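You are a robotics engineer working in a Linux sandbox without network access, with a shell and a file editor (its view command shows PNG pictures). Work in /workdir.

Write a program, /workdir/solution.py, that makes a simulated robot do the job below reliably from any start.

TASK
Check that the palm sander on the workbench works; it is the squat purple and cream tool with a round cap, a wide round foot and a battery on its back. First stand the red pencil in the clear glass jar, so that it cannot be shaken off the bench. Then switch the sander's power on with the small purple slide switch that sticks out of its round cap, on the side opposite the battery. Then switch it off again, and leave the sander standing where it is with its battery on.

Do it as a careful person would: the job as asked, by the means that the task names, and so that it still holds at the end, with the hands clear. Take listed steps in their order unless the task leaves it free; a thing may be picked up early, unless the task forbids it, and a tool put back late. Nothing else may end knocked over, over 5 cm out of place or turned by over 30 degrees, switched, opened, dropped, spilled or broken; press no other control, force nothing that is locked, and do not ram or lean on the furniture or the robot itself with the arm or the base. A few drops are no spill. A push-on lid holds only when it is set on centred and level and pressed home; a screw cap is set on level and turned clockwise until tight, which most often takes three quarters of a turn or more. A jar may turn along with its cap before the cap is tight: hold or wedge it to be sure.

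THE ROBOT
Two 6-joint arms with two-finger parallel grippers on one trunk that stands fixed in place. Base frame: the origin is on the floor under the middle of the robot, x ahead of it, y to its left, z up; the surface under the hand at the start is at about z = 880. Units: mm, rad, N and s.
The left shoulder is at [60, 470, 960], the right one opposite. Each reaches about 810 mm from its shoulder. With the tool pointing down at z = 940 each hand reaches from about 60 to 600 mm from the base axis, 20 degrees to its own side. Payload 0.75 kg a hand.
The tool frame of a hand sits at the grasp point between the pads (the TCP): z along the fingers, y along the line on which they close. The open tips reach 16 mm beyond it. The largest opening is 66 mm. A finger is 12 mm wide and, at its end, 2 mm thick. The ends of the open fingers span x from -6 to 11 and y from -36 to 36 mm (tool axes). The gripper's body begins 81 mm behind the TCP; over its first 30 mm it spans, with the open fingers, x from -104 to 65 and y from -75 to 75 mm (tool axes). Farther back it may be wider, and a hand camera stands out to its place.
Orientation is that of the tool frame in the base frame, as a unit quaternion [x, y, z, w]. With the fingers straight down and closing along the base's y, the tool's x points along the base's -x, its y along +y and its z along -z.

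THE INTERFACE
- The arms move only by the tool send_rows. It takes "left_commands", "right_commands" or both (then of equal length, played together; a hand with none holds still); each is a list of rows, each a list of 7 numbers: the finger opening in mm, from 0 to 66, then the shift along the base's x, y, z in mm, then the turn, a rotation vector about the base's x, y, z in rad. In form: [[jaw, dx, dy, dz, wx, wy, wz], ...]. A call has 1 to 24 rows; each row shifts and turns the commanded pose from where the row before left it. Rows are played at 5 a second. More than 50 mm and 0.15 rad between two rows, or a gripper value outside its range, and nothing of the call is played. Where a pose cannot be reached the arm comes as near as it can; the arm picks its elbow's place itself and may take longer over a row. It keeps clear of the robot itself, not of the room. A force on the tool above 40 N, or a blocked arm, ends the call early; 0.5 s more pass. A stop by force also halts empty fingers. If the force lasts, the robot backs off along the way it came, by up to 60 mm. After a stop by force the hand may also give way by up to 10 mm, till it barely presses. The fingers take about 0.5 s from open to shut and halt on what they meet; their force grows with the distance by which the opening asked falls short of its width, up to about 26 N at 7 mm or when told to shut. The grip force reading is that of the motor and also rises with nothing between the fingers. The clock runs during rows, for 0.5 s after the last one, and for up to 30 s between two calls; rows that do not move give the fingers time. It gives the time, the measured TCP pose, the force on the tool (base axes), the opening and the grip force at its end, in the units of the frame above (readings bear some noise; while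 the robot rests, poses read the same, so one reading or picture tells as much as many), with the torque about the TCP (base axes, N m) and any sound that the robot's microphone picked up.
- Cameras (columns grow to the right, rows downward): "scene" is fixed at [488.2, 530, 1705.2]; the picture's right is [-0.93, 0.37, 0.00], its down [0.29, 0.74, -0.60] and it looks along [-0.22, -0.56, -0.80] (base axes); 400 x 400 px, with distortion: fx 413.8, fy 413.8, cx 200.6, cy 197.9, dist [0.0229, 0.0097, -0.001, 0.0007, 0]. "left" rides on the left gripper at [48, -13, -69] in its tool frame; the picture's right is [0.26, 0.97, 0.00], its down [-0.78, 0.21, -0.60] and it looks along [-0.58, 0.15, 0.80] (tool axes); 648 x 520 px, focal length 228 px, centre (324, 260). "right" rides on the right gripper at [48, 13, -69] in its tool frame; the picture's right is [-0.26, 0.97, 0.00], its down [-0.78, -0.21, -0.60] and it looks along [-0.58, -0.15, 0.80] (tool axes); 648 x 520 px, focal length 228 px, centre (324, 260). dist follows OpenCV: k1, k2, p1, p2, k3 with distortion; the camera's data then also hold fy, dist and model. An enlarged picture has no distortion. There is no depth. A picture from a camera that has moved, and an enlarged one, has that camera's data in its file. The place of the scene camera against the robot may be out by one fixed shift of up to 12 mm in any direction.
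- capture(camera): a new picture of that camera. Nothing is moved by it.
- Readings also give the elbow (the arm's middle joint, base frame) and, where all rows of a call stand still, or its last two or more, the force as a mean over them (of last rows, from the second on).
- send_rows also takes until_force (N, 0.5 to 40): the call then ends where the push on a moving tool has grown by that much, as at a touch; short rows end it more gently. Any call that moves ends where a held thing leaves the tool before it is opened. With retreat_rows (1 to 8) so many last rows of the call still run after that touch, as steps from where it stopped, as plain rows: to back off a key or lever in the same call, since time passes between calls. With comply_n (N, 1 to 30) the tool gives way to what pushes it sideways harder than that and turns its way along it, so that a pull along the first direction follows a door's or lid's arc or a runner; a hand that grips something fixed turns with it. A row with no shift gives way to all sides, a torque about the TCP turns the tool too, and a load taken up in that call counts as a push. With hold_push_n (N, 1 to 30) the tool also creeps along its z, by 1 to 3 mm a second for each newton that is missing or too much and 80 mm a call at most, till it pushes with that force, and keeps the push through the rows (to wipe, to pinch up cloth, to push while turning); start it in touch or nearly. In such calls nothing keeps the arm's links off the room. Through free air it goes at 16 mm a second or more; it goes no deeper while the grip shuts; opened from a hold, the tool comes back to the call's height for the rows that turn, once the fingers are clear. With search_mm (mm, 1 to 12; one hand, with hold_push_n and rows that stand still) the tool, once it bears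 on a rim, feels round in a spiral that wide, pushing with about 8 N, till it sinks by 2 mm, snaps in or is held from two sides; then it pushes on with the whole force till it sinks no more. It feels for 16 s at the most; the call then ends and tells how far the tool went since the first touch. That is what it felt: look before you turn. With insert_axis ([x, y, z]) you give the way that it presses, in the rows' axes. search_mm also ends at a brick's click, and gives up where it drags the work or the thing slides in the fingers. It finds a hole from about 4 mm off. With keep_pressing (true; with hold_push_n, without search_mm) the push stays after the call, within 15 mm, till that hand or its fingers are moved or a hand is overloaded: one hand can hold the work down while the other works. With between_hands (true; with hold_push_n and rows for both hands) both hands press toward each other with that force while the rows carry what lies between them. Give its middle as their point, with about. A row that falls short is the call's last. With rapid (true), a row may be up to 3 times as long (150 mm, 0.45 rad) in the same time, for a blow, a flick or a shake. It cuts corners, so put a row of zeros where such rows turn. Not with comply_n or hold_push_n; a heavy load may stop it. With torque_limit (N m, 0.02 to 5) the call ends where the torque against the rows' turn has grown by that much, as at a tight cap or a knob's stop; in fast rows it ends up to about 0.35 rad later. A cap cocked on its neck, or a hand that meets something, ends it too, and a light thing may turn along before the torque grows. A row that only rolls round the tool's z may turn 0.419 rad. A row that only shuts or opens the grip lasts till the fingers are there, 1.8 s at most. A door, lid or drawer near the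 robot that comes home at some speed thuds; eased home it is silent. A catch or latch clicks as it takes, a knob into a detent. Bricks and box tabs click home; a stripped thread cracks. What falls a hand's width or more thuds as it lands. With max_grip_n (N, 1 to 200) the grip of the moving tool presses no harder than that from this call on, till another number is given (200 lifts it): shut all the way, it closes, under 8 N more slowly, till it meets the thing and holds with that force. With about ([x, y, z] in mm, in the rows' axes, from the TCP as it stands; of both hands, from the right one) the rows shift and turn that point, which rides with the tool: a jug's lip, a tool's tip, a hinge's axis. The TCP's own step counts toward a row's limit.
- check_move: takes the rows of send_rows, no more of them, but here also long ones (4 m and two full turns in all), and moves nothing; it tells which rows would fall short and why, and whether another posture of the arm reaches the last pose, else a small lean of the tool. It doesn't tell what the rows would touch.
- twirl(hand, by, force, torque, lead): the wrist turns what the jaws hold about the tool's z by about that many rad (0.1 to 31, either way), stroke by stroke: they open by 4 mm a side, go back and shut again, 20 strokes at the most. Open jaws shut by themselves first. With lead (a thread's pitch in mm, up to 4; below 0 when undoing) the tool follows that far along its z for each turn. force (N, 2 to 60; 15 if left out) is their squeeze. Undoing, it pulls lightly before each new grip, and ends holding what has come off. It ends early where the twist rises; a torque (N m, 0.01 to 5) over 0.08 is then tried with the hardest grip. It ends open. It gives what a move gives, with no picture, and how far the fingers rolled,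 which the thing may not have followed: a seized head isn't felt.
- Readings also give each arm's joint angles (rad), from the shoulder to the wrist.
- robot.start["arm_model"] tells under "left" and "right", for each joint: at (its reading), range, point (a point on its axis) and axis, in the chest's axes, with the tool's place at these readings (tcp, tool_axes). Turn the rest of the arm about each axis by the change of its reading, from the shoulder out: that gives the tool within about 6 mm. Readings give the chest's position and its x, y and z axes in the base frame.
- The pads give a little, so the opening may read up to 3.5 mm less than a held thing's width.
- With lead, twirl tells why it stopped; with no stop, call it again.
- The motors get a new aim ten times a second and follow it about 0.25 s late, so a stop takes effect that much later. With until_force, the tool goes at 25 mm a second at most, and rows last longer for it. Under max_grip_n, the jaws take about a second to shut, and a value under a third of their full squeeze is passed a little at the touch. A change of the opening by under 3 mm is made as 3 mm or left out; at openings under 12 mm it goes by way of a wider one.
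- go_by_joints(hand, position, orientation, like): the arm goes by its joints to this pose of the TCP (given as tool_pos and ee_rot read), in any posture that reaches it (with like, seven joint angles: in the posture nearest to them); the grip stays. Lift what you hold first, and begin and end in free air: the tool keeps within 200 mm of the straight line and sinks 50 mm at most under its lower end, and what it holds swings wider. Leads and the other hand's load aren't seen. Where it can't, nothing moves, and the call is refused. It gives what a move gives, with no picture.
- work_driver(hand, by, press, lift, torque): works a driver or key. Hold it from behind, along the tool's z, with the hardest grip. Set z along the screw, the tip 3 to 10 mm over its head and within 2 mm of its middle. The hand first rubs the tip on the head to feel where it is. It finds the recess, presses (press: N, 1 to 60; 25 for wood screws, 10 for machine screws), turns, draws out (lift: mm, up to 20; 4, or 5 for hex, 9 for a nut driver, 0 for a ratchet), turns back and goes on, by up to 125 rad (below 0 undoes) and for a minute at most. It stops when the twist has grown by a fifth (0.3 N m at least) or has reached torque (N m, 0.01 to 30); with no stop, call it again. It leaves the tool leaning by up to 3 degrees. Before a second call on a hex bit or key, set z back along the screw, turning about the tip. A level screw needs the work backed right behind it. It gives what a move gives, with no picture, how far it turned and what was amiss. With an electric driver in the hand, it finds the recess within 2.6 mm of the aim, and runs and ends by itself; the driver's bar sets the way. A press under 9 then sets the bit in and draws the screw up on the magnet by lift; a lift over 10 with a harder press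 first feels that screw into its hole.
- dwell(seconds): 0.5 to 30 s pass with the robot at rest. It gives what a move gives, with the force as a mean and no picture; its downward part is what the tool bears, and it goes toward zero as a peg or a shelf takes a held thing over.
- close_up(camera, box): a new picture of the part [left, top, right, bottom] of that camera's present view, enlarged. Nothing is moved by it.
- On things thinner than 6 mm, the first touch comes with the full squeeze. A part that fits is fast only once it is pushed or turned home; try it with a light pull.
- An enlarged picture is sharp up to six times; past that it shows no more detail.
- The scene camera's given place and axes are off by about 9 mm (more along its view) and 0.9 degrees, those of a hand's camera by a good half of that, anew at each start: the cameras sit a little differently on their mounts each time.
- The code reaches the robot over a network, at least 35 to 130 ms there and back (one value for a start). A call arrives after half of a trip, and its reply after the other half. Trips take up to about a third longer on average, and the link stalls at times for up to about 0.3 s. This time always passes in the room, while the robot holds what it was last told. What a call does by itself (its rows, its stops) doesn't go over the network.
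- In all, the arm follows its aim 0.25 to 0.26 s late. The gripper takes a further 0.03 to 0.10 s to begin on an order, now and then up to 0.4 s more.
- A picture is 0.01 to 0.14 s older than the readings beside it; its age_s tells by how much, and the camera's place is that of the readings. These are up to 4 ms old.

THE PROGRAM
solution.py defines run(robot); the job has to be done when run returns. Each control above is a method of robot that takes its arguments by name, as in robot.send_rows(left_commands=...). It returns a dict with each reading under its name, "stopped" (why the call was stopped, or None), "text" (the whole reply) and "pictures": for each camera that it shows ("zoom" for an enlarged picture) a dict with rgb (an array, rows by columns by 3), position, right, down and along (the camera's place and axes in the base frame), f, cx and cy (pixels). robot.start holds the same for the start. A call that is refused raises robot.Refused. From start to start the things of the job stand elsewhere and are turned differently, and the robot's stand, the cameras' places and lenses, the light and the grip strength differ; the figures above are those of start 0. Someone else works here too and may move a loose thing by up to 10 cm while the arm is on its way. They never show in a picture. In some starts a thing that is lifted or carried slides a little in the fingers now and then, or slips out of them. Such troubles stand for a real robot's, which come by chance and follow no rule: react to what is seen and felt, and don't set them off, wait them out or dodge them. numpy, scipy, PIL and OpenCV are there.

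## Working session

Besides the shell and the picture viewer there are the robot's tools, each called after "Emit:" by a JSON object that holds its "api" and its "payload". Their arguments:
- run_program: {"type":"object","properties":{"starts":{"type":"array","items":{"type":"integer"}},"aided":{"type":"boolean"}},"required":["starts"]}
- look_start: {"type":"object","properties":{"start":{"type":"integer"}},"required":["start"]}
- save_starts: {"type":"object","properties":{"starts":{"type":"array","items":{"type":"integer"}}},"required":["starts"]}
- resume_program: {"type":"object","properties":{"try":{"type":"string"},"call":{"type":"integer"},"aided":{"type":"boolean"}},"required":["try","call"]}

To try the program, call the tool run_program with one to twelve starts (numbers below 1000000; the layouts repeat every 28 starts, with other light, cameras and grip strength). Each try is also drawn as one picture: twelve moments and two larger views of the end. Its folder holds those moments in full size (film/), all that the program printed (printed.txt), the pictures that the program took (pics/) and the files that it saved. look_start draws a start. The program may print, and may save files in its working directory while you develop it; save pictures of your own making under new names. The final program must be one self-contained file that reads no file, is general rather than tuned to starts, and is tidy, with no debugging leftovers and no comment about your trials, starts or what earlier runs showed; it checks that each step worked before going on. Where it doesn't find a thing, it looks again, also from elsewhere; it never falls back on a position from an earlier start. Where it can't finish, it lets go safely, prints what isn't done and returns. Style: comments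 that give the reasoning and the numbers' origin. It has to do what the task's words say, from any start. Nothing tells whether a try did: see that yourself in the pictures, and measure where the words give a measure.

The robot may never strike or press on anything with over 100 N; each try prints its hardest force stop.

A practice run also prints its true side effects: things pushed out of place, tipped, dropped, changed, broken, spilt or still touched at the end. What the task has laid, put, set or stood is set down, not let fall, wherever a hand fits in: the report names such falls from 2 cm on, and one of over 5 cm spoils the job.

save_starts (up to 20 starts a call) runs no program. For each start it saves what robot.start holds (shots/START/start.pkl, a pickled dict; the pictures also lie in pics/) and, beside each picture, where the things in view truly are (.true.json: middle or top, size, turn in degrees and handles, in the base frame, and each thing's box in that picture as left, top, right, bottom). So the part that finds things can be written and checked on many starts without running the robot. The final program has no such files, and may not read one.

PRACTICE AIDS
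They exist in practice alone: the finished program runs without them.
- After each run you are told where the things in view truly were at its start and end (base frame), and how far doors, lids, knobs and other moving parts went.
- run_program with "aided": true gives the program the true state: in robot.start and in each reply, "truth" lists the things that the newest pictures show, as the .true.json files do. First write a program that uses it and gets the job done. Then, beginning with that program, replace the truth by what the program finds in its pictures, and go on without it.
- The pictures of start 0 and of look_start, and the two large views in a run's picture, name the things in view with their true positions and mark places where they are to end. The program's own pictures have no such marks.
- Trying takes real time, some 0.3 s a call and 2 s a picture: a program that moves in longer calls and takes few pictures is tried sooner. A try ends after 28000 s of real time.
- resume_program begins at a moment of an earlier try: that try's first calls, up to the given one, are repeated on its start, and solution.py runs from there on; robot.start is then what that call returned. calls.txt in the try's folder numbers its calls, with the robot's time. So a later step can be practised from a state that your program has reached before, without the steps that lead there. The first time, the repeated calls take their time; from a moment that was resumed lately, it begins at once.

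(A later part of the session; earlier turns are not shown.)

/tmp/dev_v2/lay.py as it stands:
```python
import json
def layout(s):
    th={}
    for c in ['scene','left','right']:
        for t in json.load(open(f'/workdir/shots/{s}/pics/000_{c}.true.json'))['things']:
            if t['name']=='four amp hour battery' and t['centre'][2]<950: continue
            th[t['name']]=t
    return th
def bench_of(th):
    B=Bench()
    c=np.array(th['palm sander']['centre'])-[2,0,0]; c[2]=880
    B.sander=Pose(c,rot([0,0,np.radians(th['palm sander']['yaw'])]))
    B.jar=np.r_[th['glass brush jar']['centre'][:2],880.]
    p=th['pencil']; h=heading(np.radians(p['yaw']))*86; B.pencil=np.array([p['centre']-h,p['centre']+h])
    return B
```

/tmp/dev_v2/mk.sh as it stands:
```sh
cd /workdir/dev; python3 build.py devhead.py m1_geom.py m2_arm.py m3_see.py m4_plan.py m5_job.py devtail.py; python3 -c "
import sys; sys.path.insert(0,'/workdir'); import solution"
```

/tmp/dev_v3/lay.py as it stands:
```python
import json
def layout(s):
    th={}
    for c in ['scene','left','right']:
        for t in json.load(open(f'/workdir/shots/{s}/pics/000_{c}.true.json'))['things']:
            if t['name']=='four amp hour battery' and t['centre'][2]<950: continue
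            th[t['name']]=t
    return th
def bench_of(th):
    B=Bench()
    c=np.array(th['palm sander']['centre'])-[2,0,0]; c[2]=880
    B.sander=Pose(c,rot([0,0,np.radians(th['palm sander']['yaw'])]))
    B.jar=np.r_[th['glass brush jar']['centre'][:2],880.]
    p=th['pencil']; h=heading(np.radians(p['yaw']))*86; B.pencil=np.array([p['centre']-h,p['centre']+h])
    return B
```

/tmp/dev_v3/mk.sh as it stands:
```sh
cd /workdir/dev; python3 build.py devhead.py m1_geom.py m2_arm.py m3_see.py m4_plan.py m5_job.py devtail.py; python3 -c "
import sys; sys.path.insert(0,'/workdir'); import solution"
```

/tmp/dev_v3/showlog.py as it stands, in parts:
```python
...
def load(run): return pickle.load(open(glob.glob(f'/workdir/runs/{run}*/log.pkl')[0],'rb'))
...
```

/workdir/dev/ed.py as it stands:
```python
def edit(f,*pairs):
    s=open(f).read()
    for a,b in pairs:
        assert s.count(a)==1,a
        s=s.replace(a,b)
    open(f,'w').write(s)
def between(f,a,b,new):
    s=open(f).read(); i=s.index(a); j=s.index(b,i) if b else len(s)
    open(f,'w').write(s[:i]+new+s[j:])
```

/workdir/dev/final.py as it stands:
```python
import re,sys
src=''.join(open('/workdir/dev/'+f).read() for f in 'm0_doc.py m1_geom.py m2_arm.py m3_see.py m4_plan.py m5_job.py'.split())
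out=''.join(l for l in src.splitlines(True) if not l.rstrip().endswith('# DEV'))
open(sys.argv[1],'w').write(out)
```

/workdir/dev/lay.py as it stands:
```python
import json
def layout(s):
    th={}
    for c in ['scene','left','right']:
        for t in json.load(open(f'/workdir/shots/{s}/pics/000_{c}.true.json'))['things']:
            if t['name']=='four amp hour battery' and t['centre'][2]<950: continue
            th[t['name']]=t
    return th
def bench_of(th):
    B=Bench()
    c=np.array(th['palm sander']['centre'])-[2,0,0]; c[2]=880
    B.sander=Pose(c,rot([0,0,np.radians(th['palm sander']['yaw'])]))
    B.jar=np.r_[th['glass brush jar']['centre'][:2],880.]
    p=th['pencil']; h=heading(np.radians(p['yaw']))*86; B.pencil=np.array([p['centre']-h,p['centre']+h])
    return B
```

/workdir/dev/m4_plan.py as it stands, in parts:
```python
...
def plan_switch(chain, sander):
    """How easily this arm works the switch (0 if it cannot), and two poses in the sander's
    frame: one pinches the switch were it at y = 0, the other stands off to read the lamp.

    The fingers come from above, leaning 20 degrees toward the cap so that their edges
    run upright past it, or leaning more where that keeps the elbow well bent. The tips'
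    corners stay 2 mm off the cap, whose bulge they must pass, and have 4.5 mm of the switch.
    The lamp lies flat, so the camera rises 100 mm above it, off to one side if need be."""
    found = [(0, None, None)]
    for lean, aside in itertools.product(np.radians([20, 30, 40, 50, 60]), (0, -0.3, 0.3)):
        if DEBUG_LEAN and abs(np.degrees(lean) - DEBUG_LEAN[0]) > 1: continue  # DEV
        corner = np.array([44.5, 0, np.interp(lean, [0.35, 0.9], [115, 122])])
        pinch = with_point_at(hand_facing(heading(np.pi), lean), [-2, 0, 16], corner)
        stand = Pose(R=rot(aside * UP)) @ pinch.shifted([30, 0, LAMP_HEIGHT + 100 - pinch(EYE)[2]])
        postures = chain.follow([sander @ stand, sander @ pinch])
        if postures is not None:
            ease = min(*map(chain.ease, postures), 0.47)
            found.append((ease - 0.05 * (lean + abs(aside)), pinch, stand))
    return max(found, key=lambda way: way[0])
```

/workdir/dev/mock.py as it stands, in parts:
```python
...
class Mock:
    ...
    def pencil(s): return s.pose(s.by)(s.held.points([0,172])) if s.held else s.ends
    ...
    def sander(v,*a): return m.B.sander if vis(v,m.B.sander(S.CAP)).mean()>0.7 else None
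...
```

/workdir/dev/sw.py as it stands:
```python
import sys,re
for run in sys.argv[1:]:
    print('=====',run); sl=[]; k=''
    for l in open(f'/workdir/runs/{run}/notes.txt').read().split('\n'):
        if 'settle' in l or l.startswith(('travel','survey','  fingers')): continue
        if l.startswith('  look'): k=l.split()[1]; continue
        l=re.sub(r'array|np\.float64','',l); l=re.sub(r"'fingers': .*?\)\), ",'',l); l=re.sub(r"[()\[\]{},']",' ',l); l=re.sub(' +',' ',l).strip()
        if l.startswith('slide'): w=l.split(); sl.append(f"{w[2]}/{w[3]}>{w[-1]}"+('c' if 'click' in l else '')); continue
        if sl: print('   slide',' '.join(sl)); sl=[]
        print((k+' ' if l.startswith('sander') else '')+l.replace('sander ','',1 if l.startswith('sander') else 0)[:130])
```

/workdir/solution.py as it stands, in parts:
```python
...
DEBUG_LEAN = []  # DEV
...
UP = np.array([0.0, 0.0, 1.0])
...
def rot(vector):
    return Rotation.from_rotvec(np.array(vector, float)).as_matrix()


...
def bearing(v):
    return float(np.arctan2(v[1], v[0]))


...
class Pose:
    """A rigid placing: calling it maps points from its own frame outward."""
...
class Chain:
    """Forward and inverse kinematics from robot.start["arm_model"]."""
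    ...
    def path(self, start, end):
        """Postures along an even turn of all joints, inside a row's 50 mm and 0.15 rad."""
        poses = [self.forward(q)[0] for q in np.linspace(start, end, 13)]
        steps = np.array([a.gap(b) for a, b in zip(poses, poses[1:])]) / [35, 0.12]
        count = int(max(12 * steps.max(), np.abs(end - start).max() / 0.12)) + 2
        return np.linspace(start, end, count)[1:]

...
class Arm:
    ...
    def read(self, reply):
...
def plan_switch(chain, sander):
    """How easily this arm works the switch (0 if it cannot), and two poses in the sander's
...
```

```bash
cd /workdir/dev; for r in 028_start151 028_start179 028_start207; do echo $r; python3 sw.py $r | grep -E "^(LEAN|off|pinch|   slide|TROUB)" | cut -c1-100 | paste -sd' ' | sed 's/LEAN free//g; s/off /\n  off /g' ; done; sh mk.sh; cat mock.py | sed -n 1,150p
```

```text
028_start151
 
  off 0.5 -0.5 -0.4 0 pinch 14.80 1.8 -1. 2.3    slide -1.4/2.6>0.6 -1.7/2.4>0.9 -4.7/2.3>4.2 -9.1/2.4>8.9c 
  off 0.4 -2. -1.3 0 pinch 14.80 0.2 -1. 0.3    slide -2.1/0.4>8.8 -1.1/0.6>8.3 1.7/1.3>5.2 6.4/1.2>0.3c  
  off 0.2 -0.1 -0.3 0 pinch 15.20 2.3 -1.4 -0.5    slide -1.5/0.3>0.2 -1.4/0.3>0.2 -2.2/0.2>0.5 -4.7/0.1>1.3 -8.8/0.4>5.7 TROUBLE the switch is not in the fingers 
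  off 0.3 0.3 0.2 1 pinch 15.20 0.1 -2.2 -1.5    slide -3.3/-1.3>9.0 -2.9/-1.5>9.0 -2.1/-1.3>8.7 1.5/-1.>5.3 5.2/-1.>1.4 7.1/-0.9>-0.0c  
  off -0.2 -0.3 -0.7 0 pinch 15.20 1.1 -1.2 -1.    slide -2.8/-0.5>1.2 -3./-0.5>1.4 -6.7/-0.7>5.6 -10.1/-0.2>9.0c 
  off 0.2 0.5 1.1 0 pinch 15.20 -0.2 -0.1 -0.1    slide -0.4/0.2>9.0 0.1/0.3>8.9 0.7/0.8>8.3 3.8/0.8>5.1 8.5/1.3>0.3c
028_start179
 
  off -0.2 -0.5 -0.7 0 pinch 15.40 3.1 0.9 1.8    slide 0.1/2.2>0.6 -0.4/2.2>1.2 -3.3/2.5>4.0 -8./2.7>8.9c 
  off -0.7 -0. -0.4 0 pinch 15.20 -0.6 0.4 0.2    slide 0.2/0.4>9.0 0.7/0.5>8.9 2.7/1.2>7.5 5.6/0.8>4.7 9.8/0.9>0.2c  
  off 0.3 0. -0.8 0 pinch 15.00 -0.2 -0.7 -0.7    slide -1.1/-0.5>0.3 -1.1/-0.5>0.4 -2.6/-0.7>1.7 -6.3/-0.1>5.9 -9.4/-0.3>9.0c 
  off -0.3 0.6 0.8 0 pinch 15.20 -0. -0.1 0.    slide -0.5/0.5>9.0 -0.2/0.4>9.0 0.9/0.6>8.4 3.1/0.8>6.1 7.2/1.5>1.8 9.3/1.5>-0.0c  
  off -0.5 -1.7 -1.7 0 pinch 15.20 0.4 -0.8 -0.4    slide -1.5/-0.2>0.4 -1.6/-0.2>0.6 -4.2/-0.>3.5 -8.2/0.2>7.8c 
  off -0.3 -0.2 -1.3 0 pinch 15.20 -0.3 1. 1.5    slide 0.4/1.8>9.0 0.8/1.6>9.0 2.3/1.8>8.2 5.7/2.>4.8 10./2.2>0.2c
028_start207
 
  off -0.2 -0.6 -1.6 0 pinch 15.40 1.1 -1.7 -0.8    slide -2.2/-0.6>0.3 -2.6/-0.6>0.4 -5.6/-0.4>3.7 -10.3/-0.1>8.8c 
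  off 0. -0.8 0.1 0 pinch 15.00 0.4 -2.8 -0.3    slide -3.2/-0.1>9.0 -2.2/-0.4>8.8 -0.9/-0.2>7.7 2.1/0.>4.8 6.2/0.2>0.2c  
  off -0.1 -0.5 -0.5 0 pinch 15.40 0.7 -1. -0.2    slide -1./-0.1>0.1 -1./-0.1>0.1 -1.6/-0.1>0.4 -5.1/0.2>3.7 -9.8/0.2>8.9c 
  off -0.8 0.6 -0.1 0 pinch 15.40 -1.5 1.2 -0.8    slide 0.4/-0.7>8.9 0.9/-0.8>8.9 2./-1.3>8.6 7./-1.>3.0 9.8/-1.>0.5c  
  off 0.5 0.9 0.1 0 pinch 15.40 -1.4 0.5 -0.2    slide 0.1/0.1>0.3 0.1/-0.1>0.4 -0.6/-0.1>0.4 -3.7/-0.1>1.3 -8.3/-0.2>6.2 -11./0.>9.0c 
  off 0.5 -0.6 -0.5 0 pinch 15.00 1. -0.3 -0.5    slide -0.1/-0.4>8.8 1.6/0.2>7.7 5.3/0.1>3.5 9./0.>0.1c
"""Kinematic stand-in for the robot with vision stubbed by truth: tests logic and planning only."""
import sys, pickle, time, json, numpy as np, traceback
sys.path.insert(0,'/workdir')
import solution as S
from solution import Pose, rot, rotvec, UP, BENCH, unit, heading, bearing, Rotation
exec(open('/workdir/dev/lay.py').read().replace('Bench()','S.Bench()'))
class Refused(Exception): pass
class Mock:
    Refused=Refused
    def __init__(s,lay,seed,pn=0.5,ps=0.3,pd=0.15,pj=0.1,mirror=False,yaw=0):
        s.rng=np.random.default_rng(seed); s.pn,s.ps,s.pd,s.pj=pn,ps,pd,pj
        s.start=pickle.load(open(f'/workdir/shots/{lay}/start.pkl','rb')); s.B=bench_of(layout(lay))
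        if mirror: s.B.jar[1]*=-1; s.B.pencil[:,1]*=-1; s.B.sander=Pose(s.B.sander.p*[1,-1,1],s.B.sander.R.T)
        s.B.sander=Pose(s.B.sander.p,rot(yaw*UP)@s.B.sander.R)
        s.chain={a:S.Chain(s.start,a) for a in('left','right')}
        s.cmd={a:Pose(s.start[a+'_tool_pos'],Rotation.from_quat(s.start[a+'_ee_rot']).as_matrix()) for a in s.chain}
        s.q={a:s.chain[a].inverse(s.cmd[a],np.array(s.start[a+'_joint angles'])[s.chain[a].used])[0] for a in s.chain}
        s.eye={a:s.cmd[a].inverse()@S.View(s.start['pictures'][a]).pose for a in s.chain}
        s.open={'left':66.,'right':66.}; s.t=0; s.held=None; s.ends=s.B.pencil.copy(); s.in_jar=False; s.on=False; s.ever=False
        s.by='left'; s.ev=[]; s.nudged=False; s.worst=99; s.todo=[]; s.pinched=None; s.jarnudge=s.rng.random()<pj
        s.willnudge=s.rng.random()<pn
    def pose(s,a): return s.chain[a].forward(s.q[a])[0]
    def reply(s,text=''):
        r={'time_s':s.t,'stopped':None,'text':text}
        for a in s.chain:
            p=s.pose(a); r[a+'_tool_pos']=p.p; r[a+'_ee_rot']=Rotation.from_matrix(p.R).as_quat(); r[a+'_opening']=s.open[a]
            j=np.zeros(7); j[s.chain[a].used]=s.q[a]; r[a+'_joint angles']=j
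        return r
    def pencil(s): return s.pose(s.by)(s.held.points([0,172])) if s.held else s.ends
    def event(s,e):
        if not s.ev or s.ev[-1][:8]!=e[:8]: s.ev.append(e); S.note('## '+e)
    def free(s,ends): 
        pts=np.linspace(*ends,20); return s.B.distance(pts).min()>6 and pts[:,0].min()>s.B.sander.p[0]-175 and pts[:,0].max()<s.B.sander.p[0]+110
    def fall(s):
        e=s.pencil(); s.held=None; lo=e[np.argmin(e[:,2])]; hi=e[np.argmax(e[:,2])]
        if np.hypot(*(lo-s.B.jar)[:2])<30 and lo[2]<BENCH+200 and abs(unit(hi-lo)[2])>0.7:
            if lo[2]-BENCH-7>20: s.event('fell into jar %d'%(lo[2]-BENCH-7))
            h=heading(s.rng.uniform(0,7)); f=s.B.jar+10*UP-30*h; s.ends=np.array([f,f+172*unit(56*h+98*UP)]); s.in_jar=True; return
        if lo[2]>BENCH+25: s.event('drop %d'%(lo[2]-BENCH))
        sp=min((e.mean(0)[2]-BENCH-4)/5,30)
        for k in range(200):
            m=np.r_[e.mean(0)[:2]+s.rng.normal(0,sp+k,2),BENCH+4]; h=heading(bearing(e[1]-e[0])+s.rng.normal(0,(sp+k)/60)); n=np.array([m-86*h,m+86*h])
            if s.free(n): s.ends=n; return
        s.ends=n
    def send_rows(s,left_commands=None,right_commands=None,hold_push_n=None,**o):
        a='left' if left_commands else 'right'; rows=left_commands or right_commands; text=''; C=s.chain[a]
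        assert 1<=len(rows)<=24
        for r in rows:
            if np.linalg.norm(r[1:4])>50 or np.linalg.norm(r[4:])>0.15 or not 0<=r[0]<=66: s.event('REFUSED %s'%np.round(r,2)); raise Refused('row too long')
        for r in rows:
            s.t+=0.2; s.cmd[a]=Pose(s.cmd[a].p+r[1:4],rot(r[4:])@s.cmd[a].R)
            if hold_push_n and np.linalg.norm(s.pose(a).p-s.B.sander([45,0,120]))>30:
                p=s.pose(a); low=p(S.hand_points(s.open[a]))[:,2].min()-BENCH
                if s.held:
                    e=s.pencil(); lo=e[np.argmin(e[:,2])]; low=min(low,lo[2]-BENCH-(8 if np.hypot(*(lo-s.B.jar)[:2])<33 else 4))
                s.cmd[a]=s.cmd[a].shifted(-UP*np.clip(low,-2,4))
            q0=s.q[a]; qc,miss=C.inverse(s.cmd[a],q0); D=1.1*S.Arm.DRAG; s.q[a]=np.clip(q0,qc-D,qc+D)
            if miss>8: s.event('short %s %d'%(a,miss))
            if np.abs(s.q[a]-q0).max()>0.4: s.event('jump %s %.1f'%(a,np.abs(s.q[a]-q0).max()))
            p=s.pose(a); want=r[0]
            if not s.held: s.by=a
            if a==s.by and np.linalg.norm(p.p-s.B.sander([45,0,120]))>30:
                if s.held and want>10: s.fall()
                if not s.held and want<6 and s.open[a]>6 and not s.in_jar:
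                    L=p.inverse()(s.ends); L=L[np.argsort(-L[:,0])]; w=unit(L[0]-L[1]); d=(L[0]-S.Hold.PINCH)@w
                    if np.linalg.norm(L[0]-d*w-S.Hold.PINCH)<9 and 2<d<170:
                        s.held=S.Hold(d,np.arctan2(w[2],w[0])); s.todo=[]; s.since=0
                        if s.rng.random()<s.ps: s.todo.append((s.rng.integers(10,150),'slip'))
                        if s.rng.random()<s.pd: s.todo.append((s.rng.integers(10,150),'out'))
                if s.held:
                    s.since+=1
                    for k,w in s.todo:
                        if k==s.since and s.held:
                            if w=='out': s.event('slip-out'); s.fall()
                            else:
                                t=s.rng.choice([0.2,0.4,0.85,-0.3],p=[.3,.3,.3,.1]); s.held=S.Hold(min(s.held.length+s.rng.uniform(-5,17),168),s.held.slant+t); s.event('slip %.2f'%t)
                s.open[a]=max(want,6) if s.held else want
                if s.willnudge and not s.held and not s.in_jar and np.linalg.norm(np.linspace(*s.ends,10)-p.p,axis=1).min()<75:
                    s.willnudge=False
                    for k in range(100):
                        n=s.ends+s.rng.uniform(60,100)*heading(s.rng.uniform(0,7))
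                        if s.free(n): s.ends=n; s.event('nudge'); break
                if s.jarnudge and s.held and np.linalg.norm(s.pencil()[0]-s.B.jar)<260:
                    s.jarnudge=False
                    for k in range(100):
                        n=s.B.jar+s.rng.uniform(60,100)*heading(s.rng.uniform(0,7))
                        if s.B.to_sander(n+60*UP)>50 and s.B.astray(n)==0 and np.linalg.norm((np.r_[p(S.HAND),np.linspace(*s.pencil(),9)]-n)[:,:2],axis=1).min()>60: s.B.jar=n; s.event('jar nudge'); break
            else:
                t=s.B.sander.inverse()(p(S.TIP))
                if want>20: s.pinched=None
                elif s.pinched is None and 42<t[0]<52 and abs(t[1])<10: s.pinched=t[1]
                if s.pinched is not None and (t[1]-s.pinched)*(-1 if s.on else 1)>7: s.on=not s.on; s.ever=True; s.pinched=t[1]; text='heard a click'
                s.open[a]=15 if s.pinched is not None else want
            pts=p(S.hand_points(s.open[a])); near=s.B.distance(pts)
            if np.linalg.norm(p.p-s.B.sander([45,0,120]))<45: near=near[:len(S.HAND)]
            c=near.min()
            if c<0: s.event('HIT %s hand %d'%(a,c))
            if s.in_jar and np.linalg.norm(pts[:,None]-np.linspace(*s.ends,20)[-8:],axis=2).min()<5 and s.t-s.rel>4: s.event('HIT standing pencil')
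            if not s.in_jar: s.rel=s.t
            if pts[:,2].min()<BENCH-4: s.event('HIT bench %s %d'%(a,pts[:,2].min()-BENCH))
            if S.between(s.chain['left'].balls(s.q['left']),s.chain['right'].balls(s.q['right']))<-5: s.event('HIT arms')
            if s.B.distance(C.balls(s.q[a])[8:,:3]).min()<40: s.event('HIT link %s'%a)
            if s.held:
                e=np.linspace(*s.pencil(),30); x=e-s.B.jar; rr=np.hypot(x[:,0],x[:,1])
                if s.B.to_sander(e).min()<2: s.event('HIT pencil-sander %s'%p.p.round())
                if np.any((x[:,2]<108)&(rr>31)&(rr<40)): s.event('HIT pencil-jar')
                if e[:,2].min()<BENCH-3: s.event('HIT pencil-bench')
        s.t+=0.6
        return s.reply(text)
    def close_up(s,camera,box):
        k=648/(box[2]-box[0]); c=s.pose(camera)@s.eye[camera]; s.t+=0.3
        assert 0<=box[0]<box[2]<=648 and 0<=box[1]<box[3]<=520, box
        pic=dict(rgb=np.zeros((int((box[3]-box[1])*k),648,3),np.uint8),f=228*k,cx=(324-box[0])*k,cy=(260-box[1])*k,position=c.p,right=c.R[:,0],down=c.R[:,1],along=c.R[:,2])
        return dict(s.reply(),pictures={'zoom':pic})
def stub(m):
    def vis(v,p): return v.shows(v.pixel(p))&(v.depth(p)>10)
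    def sander(v,*a): return m.B.sander if vis(v,m.B.sander(S.CAP)).mean()>0.7 else None
    S.find_sander=sander; S.fit_sander=lambda v,*a: m.B.sander if vis(v,m.B.sander(S.CAP)).mean()>0.2 else None
    S.fit_fingers=lambda s:(S.DEBUG.update(fingers=1),Pose())[1]
    S.lamp_lit=lambda v,s:m.on
    def rings(v,c,reach,least,nods=None):
        r=m.B.jar+108*UP+S.rings([(30,0)],12)
        return [Pose(m.B.jar+108*UP)] if (vis(v,r)&~m.B.hides(v.pose.p,r,0)).mean()>0.7 and np.abs(m.B.jar-c).max()<reach else []
    S.dark_rings=rings; S.find_jar=lambda v,g,c:Pose(m.B.jar) if g else None
    def streaks(v,b=0):
        e=m.pencil(); p=np.linspace(*e,173)[19:154]; ok=vis(v,p)&~m.B.hides(v.pose.p,p,0)
        if m.held and np.linalg.norm(v.pose.p-m.pose(m.by).p)>110:
            b=m.pose(m.by)(S.hand_points(6)); b=b[v.depth(b)<v.depth(p).mean()]
            if len(b): ok&=np.linalg.norm(v.pixel(p)[:,None]-v.pixel(b),axis=2).min(1)*v.grain(p[60])>7
        if ok.sum()<25: return []
        i=np.flatnonzero(ok); px=v.pixel(p[[i[0],i[-1]]])
        return [(px,8/v.grain(p[60]),np.array([True,True]))] if np.linalg.norm(px[1]-px[0])*v.grain(p[60])>24 else []
    S.red_streaks=streaks
def once(lay,seed,verbose=False,**k):
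    m=Mock(lay,seed,**k); stub(m); S.NOTES.clear(); S.LOG.clear(); t=time.time()
    try: S._run(m)
    except Exception: print(traceback.format_exc()[-1200:])
    ok=m.in_jar and m.ever and not m.on
    tr=[n[8:48] for n in S.NOTES if n.startswith('TROUBLE')]
    print('ok ' if ok else 'FAIL',lay,seed,'t %d cpu %d'%(m.t,time.time()-t),m.ev,tr[:7],flush=True)
    if verbose: print('\n'.join(n for n in S.NOTES if 'settle' not in n))
if __name__=='__main__':
    mode=sys.argv[1]
    if mode=='calm':
        for lay in range(int(sys.argv[2]),28,2): once(lay,0,pn=0,ps=0,pd=0,pj=0)
    elif mode=='other':
        for lay in range(int(sys.argv[2]),28,2): once(lay,0,pn=0,ps=0,pd=0,pj=0,mirror=lay%4<2,yaw=0 if lay%4<2 else lay*0.9)
    elif mode=='one': once(int(sys.argv[2]),int(sys.argv[3]),True,**(dict(pn=0,ps=0,pd=0,pj=0) if sys.argv[3]=='0' else {}))
    else:
        for seed in range(int(sys.argv[2]),int(sys.argv[3])): once(seed%28,seed)
```

```bash
cd /workdir/dev; export OMP_NUM_THREADS=1; (python3 mock.py calm 0 > c0.txt 2>&1; python3 mock.py other 0 > a0.txt 2>&1) & (python3 mock.py calm 1 > c1.txt 2>&1; python3 mock.py other 1 > a1.txt 2>&1) & sleep 570; cat c0.txt c1.txt | cut -c1-200
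```

```text
ok  0 0 t 142 cpu 2 [] []
ok  2 0 t 139 cpu 2 [] []
ok  4 0 t 142 cpu 2 [] []
ok  6 0 t 149 cpu 3 [] []
ok  8 0 t 141 cpu 2 [] []
ok  10 0 t 145 cpu 3 [] []
ok  12 0 t 147 cpu 2 [] []
ok  14 0 t 148 cpu 2 [] []
ok  16 0 t 146 cpu 2 [] []
ok  18 0 t 147 cpu 2 [] []
ok  20 0 t 137 cpu 2 [] []
ok  22 0 t 139 cpu 2 [] []
ok  24 0 t 143 cpu 2 [] []
ok  26 0 t 142 cpu 2 [] []
ok  1 0 t 150 cpu 2 [] []
ok  3 0 t 147 cpu 2 [] []
ok  5 0 t 134 cpu 2 [] []
ok  7 0 t 150 cpu 2 [] []
ok  9 0 t 141 cpu 2 [] []
ok  11 0 t 148 cpu 2 [] []
ok  13 0 t 138 cpu 2 [] []
ok  15 0 t 142 cpu 2 [] []
ok  17 0 t 141 cpu 3 [] []
ok  19 0 t 149 cpu 2 [] []
ok  21 0 t 148 cpu 2 [] []
ok  23 0 t 150 cpu 2 [] []
ok  25 0 t 145 cpu 2 [] []
ok  27 0 t 145 cpu 2 [] []
```

```bash
cd /workdir/dev; export OMP_NUM_THREADS=1; cat a0.txt a1.txt | cut -c1-220; python3 mock.py mc 1 70 > c0.txt 2>&1 & python3 mock.py mc 70 140 > c1.txt 2>&1; wait; cat c0.txt c1.txt | grep -c "^ok"; cat c0.txt c1.txt | grep -E "FAIL|HIT|REFUSED|jump|short|Error" | cut -c1-260
```

```text
Setback: not found: jar.
ok  0 0 t 176 cpu 2 [] ['not found: jar']
Setback: the switch is out of reach.
Setback: the switch is out of reach.
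Setback: the switch is out of reach.
Setback: the switch is out of reach.
Setback: the switch is out of reach.
Setback: the switch is out of reach.
Setback: the switch is out of reach.
Setback: the switch is out of reach.
Setback: the switch is out of reach.
Setback: the switch is out of reach.
Not done: switch the sander on; switch the sander off (the switch is out of reach).
FAIL 2 0 t 183 cpu 3 [] ['the switch is out of reach', 'the switch is out of reach', 'the switch is out of reach', 'the switch is out of reach', 'the switch is out of reach', 'the switch is out of reach', 'the switch is 
ok  4 0 t 145 cpu 2 [] []
ok  6 0 t 145 cpu 3 [] []
ok  8 0 t 153 cpu 2 [] []
ok  10 0 t 142 cpu 3 [] []
ok  12 0 t 150 cpu 2 [] []
ok  14 0 t 148 cpu 2 [] []
ok  16 0 t 149 cpu 2 [] []
ok  18 0 t 146 cpu 2 [] []
Setback: not found: jar.
ok  20 0 t 171 cpu 2 [] ['not found: jar']
Setback: the switch is out of reach.
Setback: the switch is out of reach.
Setback: the switch is out of reach.
Setback: the switch is out of reach.
Setback: the switch is out of reach.
Setback: the switch is out of reach.
Setback: the switch is out of reach.
Setback: the switch is out of reach.
Setback: the switch is out of reach.
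Setback: the switch is out of reach.
Not done: switch the sander on; switch the sander off (the switch is out of reach).
FAIL 22 0 t 339 cpu 4 [] ['the switch is out of reach', 'the switch is out of reach', 'the switch is out of reach', 'the switch is out of reach', 'the switch is out of reach', 'the switch is out of reach', 'the switch is
ok  24 0 t 145 cpu 2 [] []
ok  26 0 t 142 cpu 2 [] []
Setback: not found: jar.
ok  1 0 t 184 cpu 2 [] ['not found: jar']
Setback: the switch is out of reach.
Setback: the switch is out of reach.
Setback: the switch is out of reach.
Setback: the switch is out of reach.
Setback: the switch is out of reach.
Setback: the switch is out of reach.
Setback: the switch is out of reach.
Setback: the switch is out of reach.
Setback: the switch is out of reach.
Setback: the switch is out of reach.
Not done: switch the sander on; switch the sander off (the switch is out of reach).
FAIL 3 0 t 302 cpu 5 [] ['the switch is out of reach', 'the switch is out of reach', 'the switch is out of reach', 'the switch is out of reach', 'the switch is out of reach', 'the switch is out of reach', 'the switch is 
ok  5 0 t 137 cpu 2 [] []
ok  7 0 t 150 cpu 2 [] []
ok  9 0 t 152 cpu 2 [] []
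ok  11 0 t 146 cpu 2 [] []
ok  13 0 t 149 cpu 2 [] []
Setback: the right hand cannot reach where it has to go.
ok  15 0 t 154 cpu 3 [] ['the right hand cannot reach where it has']
ok  17 0 t 143 cpu 2 [] []
ok  19 0 t 143 cpu 2 [] []
Setback: not found: jar.
ok  21 0 t 183 cpu 2 [] ['not found: jar']
Setback: the switch is out of reach.
Setback: the switch is out of reach.
Setback: the switch is out of reach.
Setback: the switch is out of reach.
Setback: the switch is out of reach.
Setback: the switch is out of reach.
Setback: the switch is out of reach.
Setback: the switch is out of reach.
Setback: the switch is out of reach.
Setback: the switch is out of reach.
Not done: switch the sander on; switch the sander off (the switch is out of reach).
FAIL 23 0 t 188 cpu 3 [] ['the switch is out of reach', 'the switch is out of reach', 'the switch is out of reach', 'the switch is out of reach', 'the switch is out of reach', 'the switch is out of reach', 'the switch is
ok  25 0 t 156 cpu 2 [] []
ok  27 0 t 140 cpu 2 [] []
139
ok  11 11 t 221 cpu 4 ['nudge', 'slip 0.85', 'HIT pencil-jar'] ['the pencil is no longer where it lay', 'the pencil has slipped far in the finger']
ok  17 17 t 191 cpu 4 ['nudge', 'slip 0.85', 'HIT pencil-jar'] ['the pencil is no longer where it lay']
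ok  6 34 t 171 cpu 5 ['jar nudge', 'slip 0.85', 'HIT pencil-bench'] ['the jar does not stay in its place']
ok  7 35 t 211 cpu 2 ['nudge', 'slip -0.30', 'HIT pencil-jar'] ['the pencil is no longer where it lay']
ok  8 36 t 209 cpu 4 ['nudge', 'slip 0.40', 'HIT pencil-bench', 'slip 0.20'] ['the pencil is no longer where it lay', 'the pencil cannot be brought to the jar ']
ok  11 95 t 177 cpu 2 ['slip 0.40', 'HIT pencil-jar'] []
ok  16 100 t 177 cpu 3 ['slip 0.40', 'HIT pencil-jar'] []
```

```bash
cd /workdir/dev; cat > t_dist.py <<'E'
import sys,pickle,numpy as np
sys.path.insert(0,'/workdir')
import solution as S
from solution import *
exec(open('/workdir/dev/lay.py').read())
for l in range(28):
    st=pickle.load(open(f'/workdir/shots/{l}/start.pkl','rb')); B=bench_of(layout(l)); C={a:Chain(st,a) for a in('left','right')}
    e={a:plan_switch(C[a],B.sander) for a in C}
    print(l,B.sander.p[:2].round(),round(np.degrees(bearing(B.sander.R[:,0]))),B.jar[:2].round(),B.pencil.mean(0)[:2].round(),round(np.degrees(bearing(B.pencil[1]-B.pencil[0]))),{a:(round(e[a][0],2),e[a][1] and round(np.degrees(np.arccos(-e[a][1].R[2,2])))) for a in C})
E
python3 t_dist.py
```

```text
0 [450. -30.] -90 [456. 293.] [408. 110.] -176 {'left': (0, None), 'right': (0.45, 20)}
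1 [450. -80.] -90 [447. 262.] [344.  84.] -70 {'left': (0, None), 'right': (0.45, 20)}
2 [400. -80.] -90 [383.  84.] [336. 248.] 168 {'left': (0, None), 'right': (0.45, 20)}
3 [ 400. -130.] -90 [422. 123.] [284.  39.] 92 {'left': (0, None), 'right': (0.45, 20)}
4 [450. -80.] -90 [428. 107.] [307.  91.] -95 {'left': (0, None), 'right': (0.45, 20)}
5 [450. -30.] -90 [442. 133.] [389. 329.] -34 {'left': (0, None), 'right': (0.45, 20)}
6 [400. -30.] -90 [288. 155.] [362. 208.] -88 {'left': (0, None), 'right': (0.45, 20)}
7 [400. -30.] -90 [440. 288.] [256.  88.] 84 {'left': (0, None), 'right': (0.45, 20)}
8 [ 450. -130.] -90 [456. 141.] [317.  53.] 86 {'left': (0, None), 'right': (0.45, 20)}
9 [400. -80.] -90 [413. 158.] [287. 145.] -144 {'left': (0, None), 'right': (0.45, 20)}
10 [450. -30.] -90 [349. 117.] [345. 311.] 43 {'left': (0, None), 'right': (0.45, 20)}
11 [550. -30.] -90 [513. 271.] [437. 103.] 99 {'left': (0, None), 'right': (0.41, 50)}
12 [400. -80.] -90 [395.  90.] [321. 253.] -54 {'left': (0, None), 'right': (0.45, 20)}
13 [ 450. -130.] -90 [431. 154.] [314. 102.] -104 {'left': (0, None), 'right': (0.45, 20)}
14 [400. -80.] -90 [382. 155.] [278. 190.] 90 {'left': (0, None), 'right': (0.45, 20)}
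15 [400. -80.] -90 [400. 141.] [311. 182.] 95 {'left': (0, None), 'right': (0.45, 20)}
16 [500. -80.] -90 [457. 117.] [361. 186.] 79 {'left': (0, None), 'right': (0.44, 30)}
17 [400. -80.] -90 [383. 101.] [370. 232.] -123 {'left': (0, None), 'right': (0.45, 20)}
18 [ 450. -130.] -90 [421. 163.] [315. 196.] -114 {'left': (0, None), 'right': (0.45, 20)}
19 [450.  70.] -90 [481. 363.] [442. 199.] 36 {'left': (0, None), 'right': (0.43, 50)}
20 [400. -30.] -90 [389. 267.] [269. 217.] 62 {'left': (0, None), 'right': (0.45, 20)}
21 [450.  70.] -90 [455. 350.] [320. 228.] 59 {'left': (0, None), 'right': (0.43, 50)}
22 [450. -80.] -90 [499.  91.] [359. 186.] -126 {'left': (0, None), 'right': (0.45, 20)}
23 [400. -80.] -90 [388. 242.] [391.  72.] -121 {'left': (0, None), 'right': (0.45, 20)}
24 [450. -80.] -90 [458.  86.] [336. 247.] -124 {'left': (0, None), 'right': (0.45, 20)}
25 [400. -80.] -90 [424. 173.] [332. 132.] 76 {'left': (0, None), 'right': (0.45, 20)}
26 [400. -30.] -90 [363. 195.] [281. 223.] -85 {'left': (0, None), 'right': (0.45, 20)}
27 [450. -80.] -90 [483. 173.] [317.  42.] 66 {'left': (0, None), 'right': (0.45, 20)}
```

```bash
cd /workdir/dev; cat > t_grid.py <<'E'
import sys,pickle,numpy as np
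sys.path.insert(0,'/workdir')
import solution as S
from solution import *
st=pickle.load(open(f'/workdir/shots/0/start.pkl','rb')); C={a:Chain(st,a) for a in('left','right')}
for x in (350,400,450,500,550,600):
  for y in (-180,-130,-30,20,70,120,170):
    s=Pose([x,y,880],rot(-np.pi/2*UP)); out=[]
    for lean in (20,30,40,50,60):
        S.DEBUG_LEAN[:]=[lean]; e=max(plan_switch(C[a],s)[0] for a in C); out.append(round(e+0.05*np.radians(lean),2) if e else 0)
    print(x,y,out)
E
python3 t_grid.py
```

```text
350 -180 [0.47, 0.47, 0.47, 0.47, 0.47]
350 -130 [0.47, 0.47, 0.47, 0.47, 0.47]
350 -30 [0.47, 0.47, 0.47, 0.47, 0.47]
350 20 [0.47, 0.47, 0.47, 0.47, 0.47]
350 70 [0.47, 0.47, 0.47, 0.47, 0.43]
350 120 [0.14, 0.47, 0.47, 0.47, 0.39]
350 170 [0, 0, 0.45, 0.47, 0.38]
400 -180 [0.47, 0.47, 0.47, 0.47, 0.47]
400 -130 [0.47, 0.47, 0.47, 0.47, 0.47]
400 -30 [0.47, 0.47, 0.47, 0.47, 0.47]
400 20 [0.47, 0.47, 0.47, 0.47, 0.47]
400 70 [0.34, 0.47, 0.47, 0.47, 0.47]
400 120 [0, 0.24, 0.45, 0.47, 0.47]
400 170 [0, 0, 0, 0.45, 0.47]
450 -180 [0.47, 0.47, 0.47, 0.47, 0.47]
450 -130 [0.47, 0.47, 0.47, 0.47, 0.47]
450 -30 [0.47, 0.47, 0.47, 0.47, 0.47]
450 20 [0.38, 0.47, 0.47, 0.47, 0.47]
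450 70 [0, 0.31, 0.45, 0.47, 0.47]
450 120 [0, 0, 0.21, 0.45, 0.47]
450 170 [0, 0, 0, 0, 0.36]
500 -180 [0.47, 0.47, 0.47, 0.47, 0.47]
500 -130 [0.47, 0.47, 0.47, 0.47, 0.47]
500 -30 [0.29, 0.45, 0.47, 0.47, 0.47]
500 20 [0, 0.23, 0.45, 0.47, 0.47]
500 70 [0, 0, 0.14, 0.45, 0.46]
500 120 [0, 0, 0, 0, 0.34]
500 170 [0, 0, 0, 0, 0]
550 -180 [0.46, 0.45, 0.47, 0.47, 0.47]
550 -130 [0.38, 0.45, 0.45, 0.47, 0.47]
550 -30 [0, 0, 0.36, 0.45, 0.46]
550 20 [0, 0, 0, 0.32, 0.42]
550 70 [0, 0, 0, 0, 0.22]
550 120 [0, 0, 0, 0, 0]
550 170 [0, 0, 0, 0, 0]
600 -180 [0, 0.17, 0.39, 0.45, 0.46]
600 -130 [0, 0, 0.22, 0.41, 0.44]
600 -30 [0, 0, 0, 0, 0.22]
600 20 [0, 0, 0, 0, 0]
600 70 [0, 0, 0, 0, 0]
600 120 [0, 0, 0, 0, 0]
600 170 [0, 0, 0, 0, 0]
```

```bash
cd /workdir/dev; python3 - <<'E'
from ed import *
edit('m4_plan.py',('''ease = min(*map(chain.ease, postures), 0.47)''','''ease = min(*map(chain.ease, postures), 0.4)  # more than that is no better'''))
E
sh mk.sh; python3 t_dist.py | grep -v ", 20)}"; python3 final.py final_3.py; python3 unused.py final_3.py; awk 'length>100' final_3.py; grep -n "DEBUG\|note(\|LOG" final_3.py; cp final_3.py ../solution.py; wc -l ../solution.py
```

```text
11 [550. -30.] -90 [513. 271.] [437. 103.] 99 {'left': (0, None), 'right': (0.35, 60)}
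19 [450.  70.] -90 [481. 363.] [442. 199.] 36 {'left': (0, None), 'right': (0.37, 40)}
21 [450.  70.] -90 [455. 350.] [320. 228.] 59 {'left': (0, None), 'right': (0.37, 40)}
undefined []
1620 ../solution.py
```

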